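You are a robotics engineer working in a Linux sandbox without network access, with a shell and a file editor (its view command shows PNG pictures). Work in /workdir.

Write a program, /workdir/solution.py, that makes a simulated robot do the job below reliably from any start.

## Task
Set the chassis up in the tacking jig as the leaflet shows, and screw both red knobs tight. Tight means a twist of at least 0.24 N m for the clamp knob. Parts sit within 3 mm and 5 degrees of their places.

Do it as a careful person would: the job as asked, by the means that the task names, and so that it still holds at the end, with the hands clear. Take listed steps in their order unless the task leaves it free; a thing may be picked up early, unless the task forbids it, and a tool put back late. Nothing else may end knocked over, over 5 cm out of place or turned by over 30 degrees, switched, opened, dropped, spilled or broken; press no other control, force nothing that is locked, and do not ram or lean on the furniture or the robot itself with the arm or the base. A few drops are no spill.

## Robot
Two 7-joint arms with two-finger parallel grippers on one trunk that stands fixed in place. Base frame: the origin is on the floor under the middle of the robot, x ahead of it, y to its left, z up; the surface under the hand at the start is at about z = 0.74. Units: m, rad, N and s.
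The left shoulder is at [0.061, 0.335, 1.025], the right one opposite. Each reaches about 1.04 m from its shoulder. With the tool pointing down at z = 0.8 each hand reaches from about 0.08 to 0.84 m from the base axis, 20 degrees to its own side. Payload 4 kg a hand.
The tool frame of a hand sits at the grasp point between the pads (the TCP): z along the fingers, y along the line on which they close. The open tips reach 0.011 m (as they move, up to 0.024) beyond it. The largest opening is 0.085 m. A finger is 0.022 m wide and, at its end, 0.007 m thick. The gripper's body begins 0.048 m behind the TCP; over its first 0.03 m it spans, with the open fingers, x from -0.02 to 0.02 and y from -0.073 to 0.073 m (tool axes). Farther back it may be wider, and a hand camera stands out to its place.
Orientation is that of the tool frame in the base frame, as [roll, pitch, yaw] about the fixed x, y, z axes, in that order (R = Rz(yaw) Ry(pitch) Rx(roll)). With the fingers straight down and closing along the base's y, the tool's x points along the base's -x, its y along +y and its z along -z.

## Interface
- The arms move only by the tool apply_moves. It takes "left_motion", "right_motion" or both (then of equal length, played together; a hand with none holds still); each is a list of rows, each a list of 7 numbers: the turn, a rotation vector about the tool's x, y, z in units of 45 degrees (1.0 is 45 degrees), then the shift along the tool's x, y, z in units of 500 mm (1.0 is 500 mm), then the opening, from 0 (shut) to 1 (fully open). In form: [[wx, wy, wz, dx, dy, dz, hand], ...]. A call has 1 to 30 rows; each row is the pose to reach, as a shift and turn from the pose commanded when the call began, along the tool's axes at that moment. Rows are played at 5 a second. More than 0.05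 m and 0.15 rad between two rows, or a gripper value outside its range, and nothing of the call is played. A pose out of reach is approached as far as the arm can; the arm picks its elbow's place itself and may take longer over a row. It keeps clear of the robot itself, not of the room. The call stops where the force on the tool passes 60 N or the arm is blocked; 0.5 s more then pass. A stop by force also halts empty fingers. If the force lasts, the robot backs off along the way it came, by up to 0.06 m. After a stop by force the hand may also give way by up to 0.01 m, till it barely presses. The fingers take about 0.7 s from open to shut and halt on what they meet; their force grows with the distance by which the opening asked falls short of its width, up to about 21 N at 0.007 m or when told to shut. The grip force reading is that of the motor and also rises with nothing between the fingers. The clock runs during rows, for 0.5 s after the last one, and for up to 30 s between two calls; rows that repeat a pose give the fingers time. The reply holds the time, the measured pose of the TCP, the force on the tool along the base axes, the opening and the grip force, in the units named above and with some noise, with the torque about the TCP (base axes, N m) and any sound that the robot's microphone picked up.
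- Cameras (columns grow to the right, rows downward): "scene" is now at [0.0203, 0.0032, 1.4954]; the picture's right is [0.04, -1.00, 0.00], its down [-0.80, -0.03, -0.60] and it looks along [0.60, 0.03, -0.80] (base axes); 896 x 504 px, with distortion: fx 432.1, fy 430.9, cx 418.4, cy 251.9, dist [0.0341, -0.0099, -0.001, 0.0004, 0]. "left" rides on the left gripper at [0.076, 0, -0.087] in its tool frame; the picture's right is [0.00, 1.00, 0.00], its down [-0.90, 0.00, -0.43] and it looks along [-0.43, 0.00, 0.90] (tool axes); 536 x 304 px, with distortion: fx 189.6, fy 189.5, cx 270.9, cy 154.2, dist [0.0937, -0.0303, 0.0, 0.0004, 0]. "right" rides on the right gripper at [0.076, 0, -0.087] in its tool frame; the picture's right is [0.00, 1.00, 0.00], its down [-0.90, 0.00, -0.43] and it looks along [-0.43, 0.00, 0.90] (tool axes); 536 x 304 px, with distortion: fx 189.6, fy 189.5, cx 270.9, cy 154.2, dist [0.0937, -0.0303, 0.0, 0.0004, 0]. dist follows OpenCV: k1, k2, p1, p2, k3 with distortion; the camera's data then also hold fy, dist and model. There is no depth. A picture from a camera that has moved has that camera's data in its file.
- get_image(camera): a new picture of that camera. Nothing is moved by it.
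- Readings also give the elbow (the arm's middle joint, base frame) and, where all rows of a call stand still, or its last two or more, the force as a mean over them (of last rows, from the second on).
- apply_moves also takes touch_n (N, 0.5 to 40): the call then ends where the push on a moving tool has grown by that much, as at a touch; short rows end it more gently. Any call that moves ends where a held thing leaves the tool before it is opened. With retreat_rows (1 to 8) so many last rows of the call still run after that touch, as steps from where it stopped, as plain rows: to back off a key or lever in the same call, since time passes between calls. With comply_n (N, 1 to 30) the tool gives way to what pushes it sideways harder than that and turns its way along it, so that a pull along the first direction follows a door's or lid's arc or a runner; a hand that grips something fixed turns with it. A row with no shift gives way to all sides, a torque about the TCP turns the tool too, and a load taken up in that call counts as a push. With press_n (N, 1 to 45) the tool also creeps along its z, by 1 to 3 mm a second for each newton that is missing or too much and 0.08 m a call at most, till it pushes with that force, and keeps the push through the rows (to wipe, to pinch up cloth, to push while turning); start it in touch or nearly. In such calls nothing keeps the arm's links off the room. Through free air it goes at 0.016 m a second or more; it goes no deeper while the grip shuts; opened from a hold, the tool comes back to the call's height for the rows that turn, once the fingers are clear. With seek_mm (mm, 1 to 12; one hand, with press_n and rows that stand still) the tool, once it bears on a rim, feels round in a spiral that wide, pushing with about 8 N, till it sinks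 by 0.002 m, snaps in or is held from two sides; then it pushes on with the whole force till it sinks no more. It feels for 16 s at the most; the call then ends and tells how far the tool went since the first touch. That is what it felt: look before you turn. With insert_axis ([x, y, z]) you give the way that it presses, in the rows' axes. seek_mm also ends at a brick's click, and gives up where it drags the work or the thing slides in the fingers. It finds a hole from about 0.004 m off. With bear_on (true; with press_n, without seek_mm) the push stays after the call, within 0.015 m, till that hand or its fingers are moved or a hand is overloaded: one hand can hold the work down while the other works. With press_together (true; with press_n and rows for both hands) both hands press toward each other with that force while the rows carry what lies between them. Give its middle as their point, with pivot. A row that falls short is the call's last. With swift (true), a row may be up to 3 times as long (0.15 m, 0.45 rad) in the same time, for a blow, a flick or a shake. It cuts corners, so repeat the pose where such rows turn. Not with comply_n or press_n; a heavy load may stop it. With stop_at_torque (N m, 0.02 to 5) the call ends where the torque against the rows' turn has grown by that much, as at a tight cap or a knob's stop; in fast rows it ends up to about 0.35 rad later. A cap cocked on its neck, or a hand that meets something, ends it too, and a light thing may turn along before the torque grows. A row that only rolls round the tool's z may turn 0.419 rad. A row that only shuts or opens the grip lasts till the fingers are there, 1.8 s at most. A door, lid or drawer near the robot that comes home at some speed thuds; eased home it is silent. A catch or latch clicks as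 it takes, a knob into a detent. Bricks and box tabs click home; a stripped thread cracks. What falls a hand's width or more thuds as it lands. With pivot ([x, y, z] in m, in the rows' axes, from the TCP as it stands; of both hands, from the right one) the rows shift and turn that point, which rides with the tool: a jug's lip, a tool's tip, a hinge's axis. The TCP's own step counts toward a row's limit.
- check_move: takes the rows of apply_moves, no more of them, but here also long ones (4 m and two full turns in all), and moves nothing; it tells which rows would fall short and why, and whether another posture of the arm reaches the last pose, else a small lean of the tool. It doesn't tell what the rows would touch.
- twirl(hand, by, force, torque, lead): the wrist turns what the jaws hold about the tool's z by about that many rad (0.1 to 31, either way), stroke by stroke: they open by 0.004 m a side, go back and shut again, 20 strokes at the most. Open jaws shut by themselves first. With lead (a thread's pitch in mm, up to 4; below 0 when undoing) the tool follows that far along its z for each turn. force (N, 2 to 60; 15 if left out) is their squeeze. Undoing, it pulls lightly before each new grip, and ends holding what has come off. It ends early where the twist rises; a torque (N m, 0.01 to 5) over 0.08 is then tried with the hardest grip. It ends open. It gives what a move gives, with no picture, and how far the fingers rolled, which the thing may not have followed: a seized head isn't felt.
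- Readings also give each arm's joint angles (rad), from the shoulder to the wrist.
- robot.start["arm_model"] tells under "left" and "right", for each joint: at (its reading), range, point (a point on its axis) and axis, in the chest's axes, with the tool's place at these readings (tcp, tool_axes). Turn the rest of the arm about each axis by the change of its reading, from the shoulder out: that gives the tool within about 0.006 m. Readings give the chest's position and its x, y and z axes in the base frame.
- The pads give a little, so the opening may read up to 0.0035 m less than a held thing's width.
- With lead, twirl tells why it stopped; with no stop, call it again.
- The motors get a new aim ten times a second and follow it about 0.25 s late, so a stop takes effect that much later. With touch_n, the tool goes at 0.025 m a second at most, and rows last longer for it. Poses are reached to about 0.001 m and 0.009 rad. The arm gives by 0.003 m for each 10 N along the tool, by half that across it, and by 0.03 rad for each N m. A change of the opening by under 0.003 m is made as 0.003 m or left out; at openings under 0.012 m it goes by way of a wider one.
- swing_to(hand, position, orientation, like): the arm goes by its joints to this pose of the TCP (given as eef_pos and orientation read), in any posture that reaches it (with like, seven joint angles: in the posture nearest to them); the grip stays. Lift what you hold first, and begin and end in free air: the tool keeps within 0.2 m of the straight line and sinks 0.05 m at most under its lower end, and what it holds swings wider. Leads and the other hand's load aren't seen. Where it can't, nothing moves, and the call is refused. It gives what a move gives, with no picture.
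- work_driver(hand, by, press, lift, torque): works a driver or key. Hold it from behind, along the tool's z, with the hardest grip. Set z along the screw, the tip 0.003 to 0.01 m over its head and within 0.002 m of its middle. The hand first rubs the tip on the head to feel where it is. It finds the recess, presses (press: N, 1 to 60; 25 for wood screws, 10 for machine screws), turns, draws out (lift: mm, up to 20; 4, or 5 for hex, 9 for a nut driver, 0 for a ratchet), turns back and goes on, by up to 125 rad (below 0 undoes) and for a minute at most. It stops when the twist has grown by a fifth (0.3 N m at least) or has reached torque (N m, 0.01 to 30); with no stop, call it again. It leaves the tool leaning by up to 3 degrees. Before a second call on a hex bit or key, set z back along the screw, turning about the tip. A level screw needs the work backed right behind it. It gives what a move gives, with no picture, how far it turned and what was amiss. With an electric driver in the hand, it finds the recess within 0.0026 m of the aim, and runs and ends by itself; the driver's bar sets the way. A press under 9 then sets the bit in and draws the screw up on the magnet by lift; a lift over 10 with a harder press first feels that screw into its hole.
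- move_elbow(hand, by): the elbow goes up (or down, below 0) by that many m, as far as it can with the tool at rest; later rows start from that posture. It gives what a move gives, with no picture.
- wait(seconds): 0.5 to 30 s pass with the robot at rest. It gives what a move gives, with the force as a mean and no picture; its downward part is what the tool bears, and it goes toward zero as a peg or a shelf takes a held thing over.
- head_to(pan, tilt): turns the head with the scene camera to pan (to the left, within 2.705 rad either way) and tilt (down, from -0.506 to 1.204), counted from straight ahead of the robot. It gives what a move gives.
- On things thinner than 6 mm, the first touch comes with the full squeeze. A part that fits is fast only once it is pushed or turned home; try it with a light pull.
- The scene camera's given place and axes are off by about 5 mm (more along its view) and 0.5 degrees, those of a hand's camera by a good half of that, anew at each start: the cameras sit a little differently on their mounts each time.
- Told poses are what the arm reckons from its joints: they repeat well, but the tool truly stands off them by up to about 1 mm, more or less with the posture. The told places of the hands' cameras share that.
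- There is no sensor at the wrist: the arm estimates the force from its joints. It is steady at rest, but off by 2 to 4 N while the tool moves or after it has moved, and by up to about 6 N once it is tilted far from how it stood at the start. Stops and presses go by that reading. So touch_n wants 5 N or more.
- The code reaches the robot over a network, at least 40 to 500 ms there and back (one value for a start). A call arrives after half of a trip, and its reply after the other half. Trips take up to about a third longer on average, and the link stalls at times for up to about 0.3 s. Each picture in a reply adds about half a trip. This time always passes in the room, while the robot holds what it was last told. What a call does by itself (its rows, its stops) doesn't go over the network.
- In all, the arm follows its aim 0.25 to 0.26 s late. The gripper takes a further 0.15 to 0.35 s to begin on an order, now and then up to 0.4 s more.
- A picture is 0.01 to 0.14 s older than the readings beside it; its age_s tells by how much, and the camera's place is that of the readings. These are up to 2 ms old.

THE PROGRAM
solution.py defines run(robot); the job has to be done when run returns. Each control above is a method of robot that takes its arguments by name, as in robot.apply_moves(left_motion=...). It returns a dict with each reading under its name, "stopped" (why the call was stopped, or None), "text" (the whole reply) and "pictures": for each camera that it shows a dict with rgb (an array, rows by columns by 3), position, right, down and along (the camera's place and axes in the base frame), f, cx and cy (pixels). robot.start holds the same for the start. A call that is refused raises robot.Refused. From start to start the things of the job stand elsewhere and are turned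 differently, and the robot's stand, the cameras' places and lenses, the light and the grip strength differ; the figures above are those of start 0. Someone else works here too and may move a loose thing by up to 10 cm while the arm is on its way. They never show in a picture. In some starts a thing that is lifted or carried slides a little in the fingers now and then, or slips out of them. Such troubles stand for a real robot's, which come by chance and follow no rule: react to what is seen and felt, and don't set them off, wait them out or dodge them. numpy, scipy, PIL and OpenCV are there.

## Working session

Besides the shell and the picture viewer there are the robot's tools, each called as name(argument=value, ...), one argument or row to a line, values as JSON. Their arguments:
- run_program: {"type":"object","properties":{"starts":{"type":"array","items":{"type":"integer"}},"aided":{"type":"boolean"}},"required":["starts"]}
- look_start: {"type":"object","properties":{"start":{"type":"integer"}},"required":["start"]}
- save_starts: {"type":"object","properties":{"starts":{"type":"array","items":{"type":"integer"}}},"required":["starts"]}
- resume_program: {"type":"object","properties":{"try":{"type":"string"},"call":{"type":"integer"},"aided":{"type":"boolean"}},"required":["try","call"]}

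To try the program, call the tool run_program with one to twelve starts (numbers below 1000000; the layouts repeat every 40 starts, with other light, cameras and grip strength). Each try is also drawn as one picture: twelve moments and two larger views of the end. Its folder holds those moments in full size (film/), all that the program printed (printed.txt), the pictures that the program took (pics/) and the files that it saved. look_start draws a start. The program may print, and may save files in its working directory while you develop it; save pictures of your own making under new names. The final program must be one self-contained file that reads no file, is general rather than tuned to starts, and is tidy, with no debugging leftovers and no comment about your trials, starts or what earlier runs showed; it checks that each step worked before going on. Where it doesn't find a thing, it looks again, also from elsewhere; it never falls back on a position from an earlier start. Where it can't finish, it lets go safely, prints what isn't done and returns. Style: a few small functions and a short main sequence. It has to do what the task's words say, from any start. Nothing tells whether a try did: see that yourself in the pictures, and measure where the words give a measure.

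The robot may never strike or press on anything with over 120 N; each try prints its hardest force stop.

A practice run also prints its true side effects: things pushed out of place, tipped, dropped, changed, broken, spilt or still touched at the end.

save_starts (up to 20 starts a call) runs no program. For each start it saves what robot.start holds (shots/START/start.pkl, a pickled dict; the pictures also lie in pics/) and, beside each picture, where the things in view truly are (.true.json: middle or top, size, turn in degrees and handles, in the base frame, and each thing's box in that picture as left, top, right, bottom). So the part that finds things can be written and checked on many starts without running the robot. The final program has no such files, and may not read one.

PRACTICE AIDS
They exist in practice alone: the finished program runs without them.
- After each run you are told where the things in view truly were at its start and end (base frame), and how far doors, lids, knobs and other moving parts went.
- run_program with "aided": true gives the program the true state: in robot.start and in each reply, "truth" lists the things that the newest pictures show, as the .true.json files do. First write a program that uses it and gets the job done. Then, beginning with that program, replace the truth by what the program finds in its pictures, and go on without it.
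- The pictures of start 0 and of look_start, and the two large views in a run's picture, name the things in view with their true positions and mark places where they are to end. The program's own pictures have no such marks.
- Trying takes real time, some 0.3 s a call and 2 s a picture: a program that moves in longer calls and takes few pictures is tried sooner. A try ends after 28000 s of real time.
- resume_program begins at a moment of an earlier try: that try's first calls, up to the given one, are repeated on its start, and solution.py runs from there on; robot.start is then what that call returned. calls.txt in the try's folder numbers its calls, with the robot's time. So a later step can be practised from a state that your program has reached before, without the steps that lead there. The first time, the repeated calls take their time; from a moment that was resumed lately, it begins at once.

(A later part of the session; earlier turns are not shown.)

```bash
cd /workdir/dev; cat p7_survey.py; cat p9_debug.py
```

```text
# ---------------------------------------------------------------- surveying

IN_RACK = [('wall', flat(-0.02, 0.057, 0.008)), ('wall', flat(-0.02, 0.019, 0.008)), ('divider', flat(-0.02, -0.019, 0.008)),
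           ('divider', flat(-0.02, -0.057, 0.008)), ('spine', flat(0.064, 0, 0.008, np.pi / 2))]
ON_BLOCK = np.array([(0.026, -0.025, 0), (0.078, -0.025, 0)])


def find_jig(cell):
    """Finds the jig in the first pictures, and sets each hand's camera right by it."""
    pictures = cell.robot.start['pictures']
    views = [View(pictures['scene'])] + [View(pictures[arm.side], tool=arm.T) for arm in cell.arms]
    for arm in cell.arms:
        park(cell, arm)
    views.append(View(cell.robot.get_image(camera='scene')['pictures']['scene']))
    rough = search_bench(SHAPES['jig'].marks, views, TABLE + 0.02, range(-120, -59, 2))[1]
    found = []
    for arm in cell.arms:
        views = []
        for heading, ahead, aside in ((95, 15, 0), (50, 20, 20), (-10, 20, 0), (-60, 10, -15), (-115, 20, 0)):
            out = unit((rough[:3, 3] - arm.shoulder) * (1, 1, 0))
            R = tool_axes(arm.sign * heading * DEG, (ahead * np.cross(out, Z) + aside * arm.sign * out) * DEG)
            T = pose(rough[:3, 3] - 0.17 * R[:, 2], R)
            travel(cell, arm, arm.drawn_in(shifted(T, Z * max(0.91 - T[2, 3], 0))))
            views.append(arm.look())
        T, share = calibrate(views, search_bench(SHAPES['jig'].marks, views, TABLE + 0.02, range(-120, -59, 2))[1])
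        log('cal', arm.side, T[:3, 3] * 1000, yaw_of(T) / DEG, share, arm.mount * 1000)  #DBG
        if share < 0.6:
            raise Trouble('the jig was not found')
        found.append(T)
    cell.jig = halfway(*found)
    cell.things.append(Thing('jig', cell.jig))


def sweep(cell):
    """Views of the whole bench from both hands, high enough to clear anything on it, and each time from other places."""
    views, rows = [], ((-0.22, 12), (-0.09, 18), (0.03, 25), (0.14, 38))
    shift = np.array([(0, 0, 0), (0.06, -0.05, 0), (-0.06, -0.02, 0)][cell.sweeps % 3])
    cell.sweeps += 1
    for arm, columns in zip(cell.arms, ((-0.08, -0.32), (0.18, 0.42))):
        arm.opening = WIDE
        for right, order in zip(columns, (1, -1)):
            for ahead, lean in rows[::order]:
                T = pose(apply(cell.jig, shift + (right, ahead, 0.17)), tool_axes(0, -Y * lean * DEG))
                travel(cell, arm, arm.drawn_in(T))
                views.append(arm.look())
    return views


def find_large(cell, kind, views, yaws, allowed, extra=()):
    if cell.every(kind):
        return
    score, T = search_bench(np.vstack([SHAPES[kind].marks, *extra]), views, TABLE, yaws, allowed)
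    if kind in ('rack', 'block', 'channel'):
        T = fit_pose(kind, T, best_views(views, T[:3, 3], 5), (4, 4, 0, 0, 0, 2))[0]
    log('large', kind, round(score, 2), T[:2, 3], round(yaw_of(T) / DEG))  #DBG
    if score > (0.15 if kind in ('leaflet', 'bin') else 0.33):
        cell.things.append(Thing(kind, T))


def find_plates(cell, rack, views):
    for kind in PLATES:
        cell.things = [thing for thing in cell.things if thing not in cell.loose(kind)]
        slots = [rack @ T for name, T in IN_RACK if name == kind]
        fits = sorted((fit_pose(kind, T, views, (2, 2, 0, 0, 0, 1), (3, 2, 2)) for T in slots), key=lambda f: -f[1])
        log('plate', kind, [round(float(f[1]), 2) for f in fits])  #DBG
        cell.things += [Thing(kind, T) for T, share in fits[:len(slots) - len(cell.every(kind))] if share > 0.5]


def credible(cell, kind, finds, heights):
    """The distinct, unburied parts among (likeness, pose) finds, as (trust, likeness, part), the most trusted first."""
    rated, kept = [], cell.every(kind)
    for score, T in finds:
        part = Thing(kind, T)
        if score > 0.3 and np.mean(part.cloud[:, 2] > height_at(heights, part.cloud) - MM) > 0.4:
            rated.append((score - 2 * doubt(part, cell.misses), score, part))
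    for trust, score, part in sorted(rated, key=lambda find: -find[0]):
        if all(np.linalg.norm(part.middle - other.middle) > 0.015 for other in kept):
            kept.append(part)
            yield trust, score, part


def find_small(cell, kind, views, spots):
    """Adds the missing parts of a kind from among the spots; looks closely where the views leave doubt."""
    heights, missing = height_map(cell.things), 2 - len(cell.every(kind))
    found = list(credible(cell, kind, [recognise(kind, spot, views, cell.things, heights, cell.misses) for spot in spots], heights))
    log('small', kind, *[f'{s:.2f} {p.middle} {tilt_of(p.T) / DEG:.0f};' for s, _, p in found[:3]])  #DBG
    trusts = [trust for trust, _, _ in found] + [0] * 3
    if trusts[missing - 1] < max(0.6, trusts[missing] + 0.12):
        finds = []
        for trust, score, part in found[:missing + 2]:
            if trust < 0.7:
                arm = nearer_arm(cell, part.middle)
                with contextlib.suppress(Trouble):
                    close = close_views(cell, arm, part.middle, facing_axes(arm, part.middle), 0.11)
                    score, part.T = recognise(kind, part.middle[:2], close, cell.things, heights, cell.misses)
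            finds.append((score, part.T))
        found = list(credible(cell, kind, finds, heights))
        log('  close', kind, *[f'{s:.2f} {p.middle} {tilt_of(p.T) / DEG:.0f};' for s, _, p in found])  #DBG
    cell.things += [part for _, score, part in found if score > 0.42][:missing]


def find_missing(cell, views):
    """Adds what the views show of the things that are not yet known."""
    right, ahead, _ = np.moveaxis(apply(inverse(cell.jig), level(TABLE)), -1, 0)
    bench = (abs(right - 0.03) < 0.62) & (-0.37 < ahead) & (ahead < 0.41)

    def bare(things, margin):
        return bench & (height_at(widened(height_map(things), margin), BENCH) < TABLE + MM)

    blue = cv2.GaussianBlur(colour_maps(views, TABLE + 0.04)['blue'], (0, 0), 12)
    plates = [carried(T, SHAPES[kind].marks[::3]) for kind, T in IN_RACK if not cell.every(kind)]
    find_large(cell, 'leaflet', views, range(-110, -69, 2), bench & (0.12 < ahead) & (ahead < 0.3))
    find_large(cell, 'bin', views, range(-120, -59, 3), bench * ramp(blue, 0.2, 0.8))
    find_large(cell, 'rack', views, range(0, 360, 3), bare(cell.things, 0.03), plates)
    find_large(cell, 'block', views, range(0, 360, 3), bare(cell.things, 0.03))
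    find_large(cell, 'channel', views, range(0, 180, 3), bare(cell.things, 0.03))
    for rack in cell.every('rack'):
        find_plates(cell, rack.T, best_views(views, rack.middle, 4))
    screens = cell.every('leaflet', 'bin')
    maps = [colour_maps(views, TABLE + z, screens) for z in (0.01, 0.028, 0.05)]
    for kind in MATERIAL:
        if len(cell.every(kind)) < 2:
            spots = likely_spots(kind, maps, bare(screens, 0.006), 10 if MATERIAL[kind] == 'steel' else 5)
            spots += [spot for block in cell.every('block') if kind == 'washer' for spot in apply(block.T, ON_BLOCK)[:, :2]]
            find_small(cell, kind, views, spots)


def survey(cell):
    """Looks over the bench and finds anew everything that is not yet in its place."""
    views = sweep(cell)
    cell.things = [thing for thing in cell.things if thing.placed or thing.kind == 'jig']
    find_missing(cell, views)
    if len(cell.every(*GRIPS)) < sum(len(places) for _, places, _ in STEPS):
        find_missing(cell, views + sweep(cell))


import pickle, time, os, traceback  #DBG
np.set_printoptions(precision=2, suppress=True, linewidth=200)  #DBG
KEPT, LOOKS, STATE = [], [], {'truth': None, 'calls': 0}  #DBG
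def log(*a):  #DBG
    with open('log.txt', 'a') as f: print(f'[{len(LOOKS)}]', *[round(float(x), 4) if isinstance(x, (float, np.floating)) else x for x in a], file=f)  #DBG
def keep(view, kind, T, tag): KEPT.append((getattr(view, 'index', -1), kind, T.copy(), tag))  #DBG
def delta(kind, T, T0, axes=np.eye(3)): return f'{(Thing(kind, T).middle - Thing(kind, T0).middle) @ axes * 1000}{(turn_of(T[:3, :3] @ T0[:3, :3].T) @ axes / DEG).round(1)}'  #DBG
def said(arm): return ' / '.join(l for l in arm.reply['text'].split('\n') if l and not l.startswith(('left_', 'right_', 'time', 'chest', 'head')))[:400]  #DBG
def true(part):  #DBG
    c = [t for t in STATE['truth'] or [] if part.kind in t['name'] and (part.kind != 'pin' or 'locating' in t['name'])]  #DBG
    if not c: return ''  #DBG
    t = min(c, key=lambda t: np.linalg.norm(t['centre'] - part.middle))  #DBG
    return f"TRUE {((t['centre'] - part.middle) * 1000).round(1)} t{t.get('tilt')}"  #DBG
def start_log(cell):  #DBG
    STATE['t0'] = time.time(); plain = Arm.look; shot = cell.robot.get_image  #DBG
    def get_image(**k):  #DBG
        r = shot(**k); t = r.get('truth'); STATE['truth'] = t['things'] if isinstance(t, dict) else t; return r  #DBG
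    cell.robot.get_image = get_image  #DBG
    def look(arm):  #DBG
        v = plain(arm); v.index = len(LOOKS)  #DBG
        LOOKS.append(dict(rgb=v.rgb.astype(np.uint8), told=v.told, focal=v.focal, centre=v.centre, dist=v.dist, mount=arm.mount, tool=v.tool, gap=v.gap, side=arm.side, hold=arm.hold, load=arm.load and arm.load.kind, truth=STATE['truth'], things=[(t.kind, t.T, t.placed) for t in cell.things], reply={k: x for k, x in arm.reply.items() if k.startswith(arm.side) or k == 'time'}))  #DBG
        return v  #DBG
    Arm.look = look  #DBG
def end_log(cell):  #DBG
    pickle.dump((LOOKS, KEPT, cell.jig), open('looks.pkl', 'wb')); log('END', round(time.time() - STATE['t0']), 'cpu', round(time.process_time()))  #DBG
    print('placed', sum(t.placed for t in cell.things), 'jig', cell.jig is not None and cell.jig[:2, 3] * 1000)  #DBG
```

```bash
cd /workdir/dev; cat p8_work.py
```

```text
# ---------------------------------------------------------------- handling parts

def seats(right, ahead, height, yaw=0):
    return [flat(s * right * MM, s * ahead * MM, height * MM, (yaw + 90 - 90 * s) * DEG) for s in ((-1, 1) if right else (1,))]


# The leaflet's steps: the part, its seats on the jig, and how far above its seat it first meets the others.
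STEPS = [('bar', seats(72, 0, -4, 90), 0.004), ('pin', seats(48, 24, -12), 0.012), ('channel', seats(0, 0, 8), 0.024),
         ('boss', seats(48, 24, 10), 0.022), ('wall', seats(72, 0, 10, 90), 0.038), ('divider', seats(24, 0, 10, 90), 0.038),
         ('spine', seats(0, 0, 10), 0.038), ('post', seats(134, 0, -12), 0.012), ('strap', seats(105, 0, 48), 0.032),
         ('washer', seats(104, 0, 58), 0.022), ('knob', seats(104, 0, 62), 0.018)]
TOUCH, PITCH, TORQUE = 7, 1.25, 0.33


def look_again(cell, part, plan):
    """Finds the part closely from where the hand will come down on it."""
    arm, others = plan.arm, cell.besides(part)
    arm.opening = max(plan.opening, 0.04)
    views = close_views(cell, arm, part.middle, plan.pick[:3, :3], 0.075 if part.kind in MATERIAL else 0.11)
    if part.kind in MATERIAL:
        score, T = recognise(part.kind, part.middle[:2], views, others, height_map(others), cell.misses)
    else:
        T, score = fit_pose(part.kind, part.T, views, (3, 3, 0.3, 0, 0, 2), (5, 3, 2, 2), near(others, part.middle, 0.05))
    log('again', part.kind, round(score, 2), (Thing(part.kind, T).middle - part.middle) * 1000, 'tilt', round(tilt_of(T) / DEG), len(views), true(Thing(part.kind, T)))  #DBG
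    views and keep(views[-1], part.kind, T, 'again')  #DBG
    if score < (0.42 if part.kind in MATERIAL else 0.55):
        cell.misses.append(Thing(part.kind, part.T))
        raise Trouble(f'the {part.kind} is no longer where it was')
    part.T = T


def rise(arm, by, step=0.01):
    drive(arm, arm.between(arm.aim, shifted(arm.aim, Z * by), step))


def close_on(arm, part, plan):
    """Shuts the fingers; tells whether they hold the part, which is then the arm's load."""
    arm.grip(0)
    log('gap', arm.gap, arm.force)  #DBG
    if max(plan.width - 2.5 * MM, MM) < arm.gap < plan.width + 2 * MM:
        hold = inverse(arm.T) @ plan.start
        arm.load, arm.hold = part, shifted(hold, Y * ((inverse(plan.pick) @ plan.start)[1, 3] - hold[1, 3]))
    return arm.load is part


def take(cell, part, plan):
    """Comes down on the part and closes the fingers on it; for a flat plate they go on down to the floor."""
    arm, to_floor = plan.arm, 0.007 * (part.on_side and part.kind in PLATES)
    arm.opening = plan.opening
    depth = part.cloud[:, 2].max() - apply(plan.pick, gripper(round(arm.opening / MM))[0].cloud)[:, 2].min()
    travel(cell, arm, arm.drawn_in(shifted(plan.pick, Z * (depth + 0.008))))
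    stopped = arm.move(shifted(plan.pick, -Z * to_floor), 0.005, touch_n=TOUCH)
    log('down', (arm.T[:3, 3] - plan.pick[:3, 3]) * 1000, stopped)  #DBG
    if arm.T[2, 3] > plan.pick[2, 3] + 0.002 or not close_on(arm, part, plan):
        cell.misses.append(Thing(part.kind, part.T))
        let_go(arm, plan.opening)
        raise Trouble(f'the fingers did not get hold of the {part.kind}')


def let_go(arm, opening):
    """Opens the fingers and takes them up, or back if one of them is under the part."""
    arm.load = None
    arm.grip(opening)
    away = -0.05 * arm.aim[:3, 2] if abs(arm.aim[2, 1]) > 0.5 else 0.03 * Z
    drive(arm, arm.between(arm.aim, shifted(arm.aim, away), 0.01))


def check_hold(arm, view):
    """Measures how the load sits in the fingers, as far as the hand's own camera can tell."""
    kind, axes = arm.load.kind, arm.T[:3, :3]
    if kind == 'channel':
        guesses, spread = [pose(R=turn(droop * DEG * X)) for droop in (0, -1, 1, -2, 2)], (0.7, 0.7, 0.7, 0.7, 0.7, 0.5)
    else:
        guesses, spread = [pose(y * MM * Y) for y in (0, -0.7, 0.7)], (0.3, 0.7, 0, 0, 0, 0.5)
    fits = [fit_pose(kind, arm.T @ guess @ arm.hold, [view], spread, (3, 2, 2), axes=axes) for guess in guesses]
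    T, share = max(fits, key=lambda found: found[1])
    log('hold', round(share, 2), delta(kind, T, arm.T @ arm.hold, axes), arm.gap, true(Thing(kind, T)))  #DBG
    keep(view, kind, T, 'hold')  #DBG
    if share > 0.4:
        arm.hold = inverse(arm.T) @ T


def line_up(cell, arm, target, entry):
    """Brings the load just over its way in; gives the target as this arm sees it there."""
    placed, aim, views = [thing for thing in cell.things if thing.placed], target, []
    for height in (entry + 0.03, entry + 0.006):
        T = arm.drawn_in(shifted(aim, Z * height) @ inverse(arm.hold))
        drive(arm, arm.between(arm.aim, T, 0.01)) if views else travel(cell, arm, T)
        views.append(arm.look())
        check_hold(arm, views[-1])
        hiding = placed + [Thing(arm.load.kind, arm.T @ arm.hold)]
        moved = fit_pose('jig', cell.jig, views, (2, 2, 0.7, 0.1, 0.1, 0.3), (5, 3, 2, 2), hiding)[0] @ inverse(cell.jig)
        log('jig', (moved @ target - target)[:3, 3] * 1000, yaw_of(moved) / DEG, 'bias', arm.bias * 1000)  #DBG
        for channel in cell.every('channel') if arm.load.kind in PLATES else ():  # it has some play on the pins
            moved = fit_pose('channel', moved @ channel.T, views, (1, 1, 0.3, 0.1, 0.1, 0.4), (3, 2, 2),
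                             [thing for thing in hiding if thing is not channel])[0] @ inverse(channel.T)
            log('channel', (moved @ target - target)[:3, 3] * 1000, yaw_of(moved) / DEG)  #DBG
        aim = moved @ target
    return aim


def lower(arm, target, start, beyond=2.5 * MM, touch=TOUCH):
    """Lowers the load from `start` above the target until it touches; gives how far above the target it then is."""
    T = target @ inverse(arm.hold)
    drive(arm, arm.between(arm.aim, arm.drawn_in(shifted(T, Z * start)), 0.005))
    stopped = arm.move(shifted(T, -Z * beyond), 0.003, touch_n=touch)
    log('lower', (arm.T @ arm.hold - target)[:3, 3] * 1000, turn_of(arm.T[:3, :3] @ T[:3, :3].T) / DEG, arm.force, bool(stopped))  #DBG
    return arm.T[2, 3] - T[2, 3]


def feel_in(arm, target):
    arm.play([arm.aim] * 3, press_n=10, seek_mm=3, insert_axis=(-arm.aim[2, :3]).tolist())
    log('seek', (arm.T @ arm.hold - target)[:3, 3] * 1000, arm.force, arm.reply['stopped'])  #DBG
    return (arm.T @ arm.hold - target)[2, 3]


def lay_bar(arm, target):
    """Dips one end of a bar into its pocket, draws it against the pocket's end, and lets the other end down."""
    lead = target[:3, 0] * np.copysign(1, inverse(arm.hold)[0, 3])
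    dipped = shifted(turned(target, 3 * DEG * np.cross(Z, lead), target[:3, 3] + 0.055 * lead), -0.004 * lead)
    if lower(arm, dipped, 0.007) > 1.7 * MM:
        feel_in(arm, dipped)
    stopped = arm.move(shifted(arm.aim, 0.012 * lead), 0.002, touch_n=10)
    off = (arm.T @ arm.hold - target)[:3, 3] @ lead
    log('draw', off * 1000, arm.force, bool(stopped))  #DBG
    target = shifted(target, lead * np.clip(off - 0.3 * MM, -0.003, 0.003))
    lower(arm, target, 0.002)
    return feel_in(arm, target)


def stand_aside(cell, arm, target):
    """Stands the load on a bare place of the table, about as it is to stand at the target, and presses it level."""
    stops = np.array([resting(arm.load.kind, turn(yaw * DEG * Z) @ target[:3, :3], spot)
                      for spot in free_spots(cell, arm.load) for yaw in range(0, 360, 45)])
    tools, heights = stops @ inverse(arm.hold), widened(height_map(cell.besides(arm.load)), 0.008)
    stop = stops[np.argmin(strain(arm, tools, 45 * DEG, 0.03) + 20 * ~above(heights, tools, bulk(arm), -3 * MM))]
    travel(cell, arm, arm.drawn_in(shifted(stop, Z * 0.025) @ inverse(arm.hold)))
    short = lower(arm, stop, 0.025, 0.012, 14)
    arm.load.T, arm.hold = stop, inverse(arm.T) @ shifted(arm.T @ arm.hold, -Z * short)


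def insert(cell, arm, target, entry):
    """Brings the load to its seat and lowers it home, feeling for the way in where it sticks."""
    kind = arm.load.kind
    home = -4 * MM if kind == 'knob' else 2.5 * MM if kind == 'bar' else 4.5 * MM
    for attempt in range(4 if kind in PLATES else 2):
        if attempt and kind in PLATES:
            stand_aside(cell, arm, target)
        aim = line_up(cell, arm, target, entry)
        short = lay_bar(arm, aim) if kind == 'bar' else lower(arm, aim, entry + 0.003)
        for _ in range(2):
            if short > min(home, 2.5 * MM):
                short = feel_in(arm, aim)
        if short < home:
            return
        rise(arm, entry + 0.01 - short, 0.005)
    raise Trouble(f'the {kind} did not go into its seat')


def set_down(cell, arm, target):
    travel(cell, arm, arm.drawn_in(shifted(target, Z * 0.025) @ inverse(arm.hold)))
    lower(arm, target, 0.012)


def screw_tight(arm):
    """Turns the knob in the fingers down its stud until the twist has risen to the torque."""
    arm.load = None
    for _ in range(5):
        stopped = arm.call('twirl', hand=arm.side, by=31, lead=PITCH, torque=TORQUE)
        log('twirl', arm.T[:3, 3] * 1000, arm.joints[6], arm.gap, stopped, said(arm))  #DBG
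        if stopped and 'torque asked' in stopped:
            return
    raise Trouble('the knob does not get tight')


def press_on(cell, point, heading):
    """Presses shut fingers on the top of what stands at the point; gives how much higher it is than it should be."""
    heights = height_map(cell.things)
    crowded, rest = widened(heights, 0.005), gripper(0)[1].cloud
    tip = np.stack(np.meshgrid(np.arange(-10, 11) * MM, np.arange(-6, 7) * MM, tip_length(0)), -1).reshape(-1, 3)
    for arm in sorted(cell.arms, key=lambda arm: arm.parked):
        outward = np.cross(unit((point - arm.shoulder) * (1, 1, 0)), Z)
        options = [pose(point, tool_axes(heading + side, lean * DEG * outward)) @ pose(-tip_length(0) * Z)
                   for lean in range(0, 40, 5) for side in (0, np.pi)]
        options = np.array([shifted(T, Z * (height_at(heights, apply(T, tip)) - apply(T, tip)[:, 2]).max()) for T in options])
        costs = np.where(above(crowded, options, rest, 0.008), strain(arm, options, 30 * DEG, 0.02), np.inf)
        if costs.min() < np.inf:
            T, arm.opening = options[costs.argmin()], 0
            travel(cell, arm, shifted(T, Z * 0.02))
            arm.move(shifted(T, -Z * 0.008), 0.003, touch_n=10)
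            excess = arm.T[2, 3] - T[2, 3]
            rise(arm, 0.02 - excess)
            return excess
    raise Trouble('a part is out of reach')


def press_home(cell, part):
    """Presses both ends of a bar or plate home and feels whether they are; if not, it counts as loose again."""
    arm_length = 0.035 if part.kind in ('wall', 'divider') else 0.046
    ends = apply(part.T, [(s * arm_length, 0, SHAPES[part.kind].height) for s in (1, -1)])
    for _ in range(2):
        excess = np.array([press_on(cell, end, yaw_of(part.T) + 90 * DEG) for end in ends])
        log('PRESS', part.kind, excess * 1000, true(part))  #DBG
        if abs(excess).max() < (2 if part.kind == 'bar' else 2.7) * MM:
            return
    part.placed = False
    part.T = shifted(turned(part.T, np.arctan2(excess[1] - excess[0], 2 * arm_length) * part.T[:3, 1], ends.mean(0)), Z * excess.mean())
    log('UNSEATED', part.kind)  #DBG
    if excess.min() < -3 * MM:
        raise Trouble(f'the {part.kind} is not in its seat')


def check_seat(cell, arm, part):
    """Looks whether a part that has been let go is in its seat; if not, it counts as loose again."""
    kind, seat = part.kind, part.T
    others = [thing for thing in cell.besides(part) if thing.placed or thing.kind == 'jig']
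    arm.opening = max(arm.opening, 0.04)
    for axes in (arm.aim[:3, :3], turn(50 * DEG * arm.sign * Z) @ facing_axes(arm, part.middle)):
        views = close_views(cell, arm, part.middle, axes, 0.09)
        firm, share = fit_pose(kind, seat, views, (0.7, 0.7, 0.5, 0.5, 0.5, 0.5), (3, 2, 2), others)
        free, better = fit_pose(kind, seat, views, (3, 3, 3, 4, 4, 4), (6, 4, 3, 2, 2), others)
        log('SEAT', kind, round(share, 2), delta(kind, firm, seat), '|', round(better, 2), delta(kind, free, seat), true(part))  #DBG
        views and keep(views[-1], kind, free, 'seat')  #DBG
        if share > max(0.5, better - 0.2) and np.linalg.norm((firm - seat)[:3, 3]) < 3 * MM:
            return
    part.T, part.placed = free, False
    log('UNSEATED', kind)  #DBG
    if better < 0.5:
        raise Trouble(f'the {kind} is not in its seat')


def deliver(cell, plan, target, entry):
    """Takes the load to a target on the table or, with an entry height, to its seat in the jig."""
    arm, part, aim = plan.arm, plan.arm.load, plan.place @ inverse(plan.pick) @ plan.start
    try:
        rise(arm, 0.02, 0.005)
        insert(cell, arm, aim, entry - release_height(part.kind, entry)) if entry else set_down(cell, arm, aim)
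        if entry and part.kind == 'knob':
            screw_tight(arm)
        part.T, part.placed = target, bool(entry)
    except Trouble:
        if arm.load:
            stand_aside(cell, arm, aim)
        raise
    finally:
        let_go(arm, plan.opening)
    if entry:
        press_home(cell, part) if part.kind in ('bar',) + PLATES else check_seat(cell, arm, part)


def pick_up(cell, part, plan, target=None, entry=None):
    """Takes the part as a close look shows it; gives the plan for that, or None if it lies less handily than thought."""
    look_again(cell, part, plan)
    planned, plan = plan.cost, plan_transfer([plan.arm], part, cell.besides(part), target, entry)
    if cost_of(plan) < planned + 1.5:
        log('PLAN', part.kind, plan.arm.side, round(plan.cost, 2), 'lean', np.arcsin([plan.pick[2, 0], (plan.pick if target is None else plan.place)[2, 0]]) / DEG, 'head', round(yaw_of(plan.pick) / DEG), (inverse(plan.start) @ plan.pick @ pose(Z * tip_length(plan.width)))[:3, 3] * 1000, 'swing', round(np.linalg.norm(turn_of(plan.start[:3, :3].T @ part.T[:3, :3])) / DEG), 'from', part.middle, 'to', target is not None and target[:3, 3], 'seat' if entry else 'stop', plan.arm.reply['time'])  #DBG
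        take(cell, part, plan)
        return plan


def transfer(cell, part, plan, target, entry=None):
    plan = pick_up(cell, part, plan, target, entry)
    if plan:
        deliver(cell, plan, target, entry)


def pull_rack(cell):
    """Draws the rack a little closer, by one of its middle plates, if the spine plate stands far beyond reach."""
    if cell.rack_pulled or not cell.every('rack') or not cell.loose('spine'):
        return
    rack, spine = cell.every('rack')[0], cell.loose('spine')[0]
    arm, T = nearer_arm(cell, spine.middle), pose(spine.middle + 0.03 * Z, tool_axes(0))
    beyond = (arm.drawn_in(T) - T)[:3, 3]
    by = unit(beyond) * min(np.linalg.norm(beyond) - 0.005, 0.038)
    handle = min(cell.loose(*PLATES), key=lambda plate: np.linalg.norm(plate.middle - rack.middle))
    plan = np.linalg.norm(beyond) > 0.02 and plan_transfer([arm], handle, cell.besides(handle))
    plan = plan and pick_up(cell, handle, plan)
    if plan:
        cell.rack_pulled, before = True, arm.T
        arm.move(shifted(arm.aim, by), 0.004, touch_n=20)
        log('pull', by * 1000, (arm.T - before)[:3, 3] * 1000, arm.force)  #DBG
        for thing in [rack] + cell.loose(*PLATES):
            thing.T = shifted(thing.T, (arm.T - before)[:3, 3] * (1, 1, 0))
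        let_go(arm, plan.opening)


# ---------------------------------------------------------------- choosing the next move

def free_spots(cell, part):
    """Bare places on the table that both arms reach, the handiest first."""
    bare = height_at(height_map(cell.things), BENCH) < TABLE + MM
    room = cv2.distanceTransform(bare.astype(np.uint8), cv2.DIST_L2, 5) * CELL - SHAPES[part.kind].radius
    cost = np.linalg.norm(BENCH - (0.46, 0), axis=2) + 4 * np.maximum(0.055 - room, 0) + (BENCH[..., 0] < cell.jig[0, 3] - 0.29) + (room < 0.015)
    for _ in range(3):
        spot = BENCH[np.unravel_index(cost.argmin(), cost.shape)]
        cost[np.linalg.norm(BENCH - spot, axis=2) < 0.08] = np.inf
        yield spot


def stopover_tilts(part):
    """The tilts at which a part may be put down on its way: a long one on its side is tipped over to fall flat."""
    if part.on_side:
        return [40 * DEG]
    overturned = part.T[2, 2] < 0.5 and (part.kind == 'knob' or part.T[2, 2] > -0.5)
    return [0, 90 * DEG] if part.kind in ROUND and overturned else [0]


def find_stopover(cell, part, goal=None, entry=None):
    """A plan that brings the part to a free place from which it can go on to the goal: (cost from there, plan, place)."""
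    kind, others = part.kind, cell.besides(part)
    if not plan_transfer(cell.arms, part, others):
        return None
    for spot in free_spots(cell, part):
        options = []
        for tilt in stopover_tilts(part):
            for yaw in headings(kind, tilt, 45):
                stop, upright = (resting(kind, turn(yaw * Z) @ turn(t * X), spot) for t in (tilt, 0))
                first = plan_transfer(cell.arms, part, others, stop)
                if first and tilt > 45 * DEG:
                    onward = 1 + cost_of(plan_transfer(cell.arms, Thing(kind, stop), others, upright))
                else:
                    onward = cost_of(first and plan_transfer(cell.arms, Thing(kind, upright), others, goal, entry))
                if onward < cost_of(None):
                    options.append((first.cost + onward, (onward, first, stop)))
        if options:
            return min(options, key=lambda option: option[0])[1]


def put_aside(cell, parts):
    """Moves the first of these parts that a hand can get at to a free place."""
    for part in parts:
        stopover = find_stopover(cell, part)
        if stopover:
            return transfer(cell, part, *stopover[1:])
    raise Trouble('a part is out of reach or has too little room around it')


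def riders(cell, base):
    """The loose parts that lie on this thing."""
    covered = widened(height_map([base]), 0.005)
    return [part for part in cell.loose() if height_at(covered, part.middle) > TABLE + MM and
            part.cloud[:, 2].min() > base.cloud[:, 2].min()]


def crowding(cell, part):
    """The loose parts that leave the hand too little room to take this one, the nearest first."""
    others = cell.besides(part)
    close = [other for other in near(cell.loose(*MOVABLE), part.middle, 0.12) if other is not part]
    close.sort(key=lambda other: np.linalg.norm(other.middle - part.middle))
    limit = cost_of(plan_transfer(cell.arms, part, others)) - 2
    for groups in ([[other] for other in close], [close]):
        for group in groups:
            if limit > 0 and cost_of(plan_transfer(cell.arms, part, [thing for thing in others if thing not in group])) < limit:
                return group
    return []


def hemmed_in(cell):
    """The loose parts that will be hard to get at once the parts before them are in the jig."""
    fixed, built = [thing for thing in cell.things if thing not in cell.loose()], []
    for kind, goal, _ in open_seats(cell):
        for part in near(cell.loose(kind), cell.jig[:3, 3], 0.22) if kind in MOVABLE else ():
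            if cost_of(plan_transfer(cell.arms, part, fixed + built)) > cost_of(plan_transfer(cell.arms, part, fixed)) + 1.5:
                yield part
        built.append(Thing(kind, goal))


def advance(cell, kind, goal, entry):
    """Does the next thing that brings a part of this kind to the goal."""
    if not cell.loose(kind):
        raise Trouble(f'no {kind} was found')
    part = min(cell.loose(kind), key=lambda part: np.linalg.norm(part.middle - goal[:3, 3]))
    in_the_way = [other for other in riders(cell, cell.things[0]) + riders(cell, part) if other is not part]
    if in_the_way:
        return put_aside(cell, in_the_way)
    plan = plan_transfer(cell.arms, part, cell.besides(part), goal, entry)
    stopover = kind not in PLATES and cost_of(plan) > 2 and find_stopover(cell, part, goal, entry)
    if stopover and stopover[0] < cost_of(plan) - 1:
        plan, goal, entry = *stopover[1:], None
    in_the_way = cost_of(plan) > 3 and crowding(cell, part)
    if in_the_way or not plan:
        return put_aside(cell, in_the_way)
    transfer(cell, part, plan, goal, entry)


def open_seats(cell):
    """The seats that are still empty, in the leaflet's order."""
    jig = np.eye(4) if cell.jig is None else cell.jig
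    return [(kind, jig @ seat, entry) for kind, places, entry in STEPS
            for seat in places[sum(thing.placed for thing in cell.every(kind)):]]


def assemble(cell):
    for _ in range(6):
        part = next(hemmed_in(cell), None)
        if part is None:
            break
        put_aside(cell, riders(cell, part) + [part] + crowding(cell, part))
    for kind, goal, entry in open_seats(cell):
        if kind == 'wall':
            pull_rack(cell)
        left = len(open_seats(cell))
        for _ in range(8):
            advance(cell, kind, goal, entry)
            if len(open_seats(cell)) < left:
                break
        else:
            raise Trouble(f'the {kind} did not get to its seat')


def work(cell):
    """Assembles the parts; after a trouble it looks over the bench again, for as long as that gets it further."""
    to_do = []
    while not to_do or (to_do[-1] and to_do.count(to_do[-1]) < 5):
        try:
            if cell.jig is None:
                find_jig(cell)
            survey(cell)
            assemble(cell)
        except Trouble as trouble:
            print(f'Looking again: {trouble}')
            log('TROUBLE', trouble, cell.arms[0].reply['time'], cell.arms[1].reply['time'])  #DBG
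        except Exception:  #DBG
            log('CRASH', traceback.format_exc()); print('CRASH'); break  #DBG
        to_do.append(len(open_seats(cell)))


def run(robot):
    cell = Cell(robot)
    start_log(cell)  #DBG
    for arm in cell.arms:
        with contextlib.suppress(Trouble):
            arm.swing_home()
    work(cell)
    for arm in cell.arms:
        with contextlib.suppress(Trouble):
            park(cell, arm)
    left = [kind for kind, _, _ in open_seats(cell)]
    print(f'Not in place: {", ".join(left)}' if left else 'The chassis is set up and both knobs are tight.')
    end_log(cell)  #DBG
```

```bash
cd /workdir/dev; cat smoke.py; cat py.sh; cat lg.sh; time timeout 550 python smoke.py 0 2>&1 | tail -30
```

```text
# kinematic stand-in: control flow and routes only, vision is stubbed
from lk import *
import h
LOG=[]
h.log=lambda *a:LOG.append(a); h.keep=lambda *a:None; h.end_log=lambda c:None
def start_log(cell): STATE['cell']=cell
h.start_log=start_log
class Kin:
    class Refused(Exception): pass
    def __init__(s,st):
        s.start=FakeRobot(st).start; s.time=0; s.calls=0; s.arm={k:Arm(s,k) for k in ('left','right')}; s.T={k:a.T.copy() for k,a in s.arm.items()}; s.gap=dict(left=.085,right=.085); s.j7={k:a.joints[6] for k,a in s.arm.items()}; s.worst=1
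    def reply(s,stopped=None):
        r=dict(stopped=stopped,text='',time=round(s.time,1)); s.calls+=1
        for k,T in s.T.items(): r.update({k+'_eef_pos':T[:3,3],k+'_orientation':Rotation.from_matrix(T[:3,:3]).as_euler('xyz'),k+'_finger_gap':s.gap[k],k+'_joint angles':EASY_POSTURE[:6]+[s.j7[k]],k+'_ft_force':[0,0,0]})
        return r
    def apply_moves(s,left_motion=None,right_motion=None,**o):
        k='left' if left_motion else 'right'; rows=np.array(left_motion or right_motion); assert len(rows)<=30; T0=last=s.T[k]; a=s.arm[k]
        for r in rows:
            T=T0@pose(r[3:6]*.5,turn(r[:3]*45*DEG))
            if np.linalg.norm((T-last)[:3,3])>0.05 or np.linalg.norm(turn_of(T[:3,:3].T@last[:3,:3]))>0.15: raise s.Refused('row too long')
            last=T; s.j7[k]+=wrap(-a.sign*a.posture(T)[2]-s.j7[k]); s.worst=min(s.worst,a.elbow_lead(T))
            if abs(s.j7[k])>3.05: print('   j7 limit',k,T[:3,3])
        s.T[k]=shifted(last,-Z*0.004*('seek_mm' in o)+Z*0.008*(o.get('touch_n')==10 and not STATE['cell'].arms[k=='right'].load)); s.gap[k]=rows[-1,6]*WIDE if rows[-1,6]>0 else STATE['width']; s.time+=0.2*len(rows)+0.7
        return s.reply()
    def swing_to(s,hand,position,orientation,like): s.T[hand]=pose(position,tool_axes(0)); s.j7[hand]=0.35; return s.reply()
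    def twirl(s,hand,**o): return s.reply('the twist at the wrist rose to the torque asked for')
    def get_image(s,camera):
        p=dict(s.start['pictures'][camera])
        if camera!='scene': C=s.T[camera]@inverse(s.arm[camera].tool_from_camera); p.update(position=C[:3,3],right=C[:3,0],down=C[:3,1],along=C[:3,2])
        return {'pictures':{camera:p}}
take0=h.take
def take(cell,part,plan): STATE['width']=plan.width; take0(cell,part,plan)
h.take=take
h.fit_pose=lambda kind,T,*a,**k:(T,0.9)
h.recognise=lambda kind,spot,*a:(0.9,min(STATE['cell'].loose(kind),key=lambda p:np.linalg.norm(p.middle[:2]-spot)).T)
for a in sys.argv[1:]:
    things=[Thing(k,T) for k,T in (pickle.load(open(f'/tmp/things{a}.pkl','rb')))]
    h.search_bench=lambda *a:(1,things[0].T); h.calibrate=lambda v,T:(T,1)
    def find_missing(cell,views): cell.things=things
    h.find_missing=find_missing; LOG.clear(); r=Kin(int(a)%40); t0=time.time(); print(a,end=' '); h.run(r)
    print('   sim',round(r.time),'calls',r.calls,'lead',round(r.worst,3),'cpu',round(time.time()-t0),'stops',sum(l[0]=='PLAN' and 'stop' in [x for x in l if isinstance(x,str)] for l in LOG),flush=True)
    for l in LOG:
        if l[0]=='CRASH': print(l[1])
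#!/bin/sh
PYTHONPATH=/workdir/dev:$PYTHONPATH python "$@"
#!/bin/sh
# lg.sh run pattern [before] [after]
grep -v -e ' jig ' -e ' large ' -e ' plate ' /workdir/runs/$1/log.txt | sed -e 's/  */ /g' -e 's/\[ /[/g' -e 's/-0\. /0 /g' -e 's/-0\.\]/0]/g' -e 's/\b0\. /0 /g' -e 's/\b0\.\]/0]/g' -e 's/stopped in row . (.* hand): it sank and bears.*/SANK/' | grep -E -B${3:-0} -A${4:-0} "$2" | cut -c1-${W:-260}
0 The chassis is set up and both knobs are tight.
   sim 1011 calls 425 lead 0.03 cpu 36 stops 4
real	0m36.222s
user	0m34.932s
sys	0m1.440s
```

```bash
cd /workdir/dev; (time timeout 570 python smoke.py 5 9 22 25 2>&1 | tail -30) > /tmp/s1.txt 2>&1 & cd /workdir/dev; cat t4b.py; (time timeout 560 python t4b.py 0 5 24 25 2>&1 | tail -60); wait; cat /tmp/s1.txt
```

```text
from lk import *
import h
h.log=lambda *a:None
for s in [int(a) for a in sys.argv[1:]]:
    V,truth,out=loadcal(s); cell=Cell(FakeRobot(s)); cell.jig=pickle.load(open(f'/tmp/things{s}.pkl','rb'))[0][1]; cell.things=[Thing('jig',cell.jig)]
    h.sweep=lambda cell:[v for v in V if v.tag=='survey']
    h.close_views=lambda cell,arm,p,R,d=0:[v for v in V if v.tag in('survey','cal')]
    t0=time.time(); survey(cell); pickle.dump([(t.kind,t.T) for t in cell.things],open(f'/tmp/things{s}.pkl','wb'))
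    print(s,len(cell.things),round(time.time()-t0),[f"{t['kind']} {t['centre']}" for t in truth if t['kind'] in GRIPS and min([np.linalg.norm(u.middle-t['centre']) for u in cell.things if u.kind==t['kind']]+[1])>0.005],flush=True)
0 25 90 []
5 25 92 []
24 25 103 []
25 25 83 []
5 The chassis is set up and both knobs are tight.
   sim 1041 calls 439 lead 0.027 cpu 59 stops 6
9 The chassis is set up and both knobs are tight.
   sim 982 calls 411 lead 0.03 cpu 45 stops 3
22 The chassis is set up and both knobs are tight.
   sim 954 calls 396 lead 0.115 cpu 33 stops 2
25 The chassis is set up and both knobs are tight.
   sim 1043 calls 437 lead 0.028 cpu 32 stops 5

real	2m49.252s
user	2m41.393s
sys	0m5.744s
real	6m8.068s
user	6m13.051s
sys	0m3.563s
```

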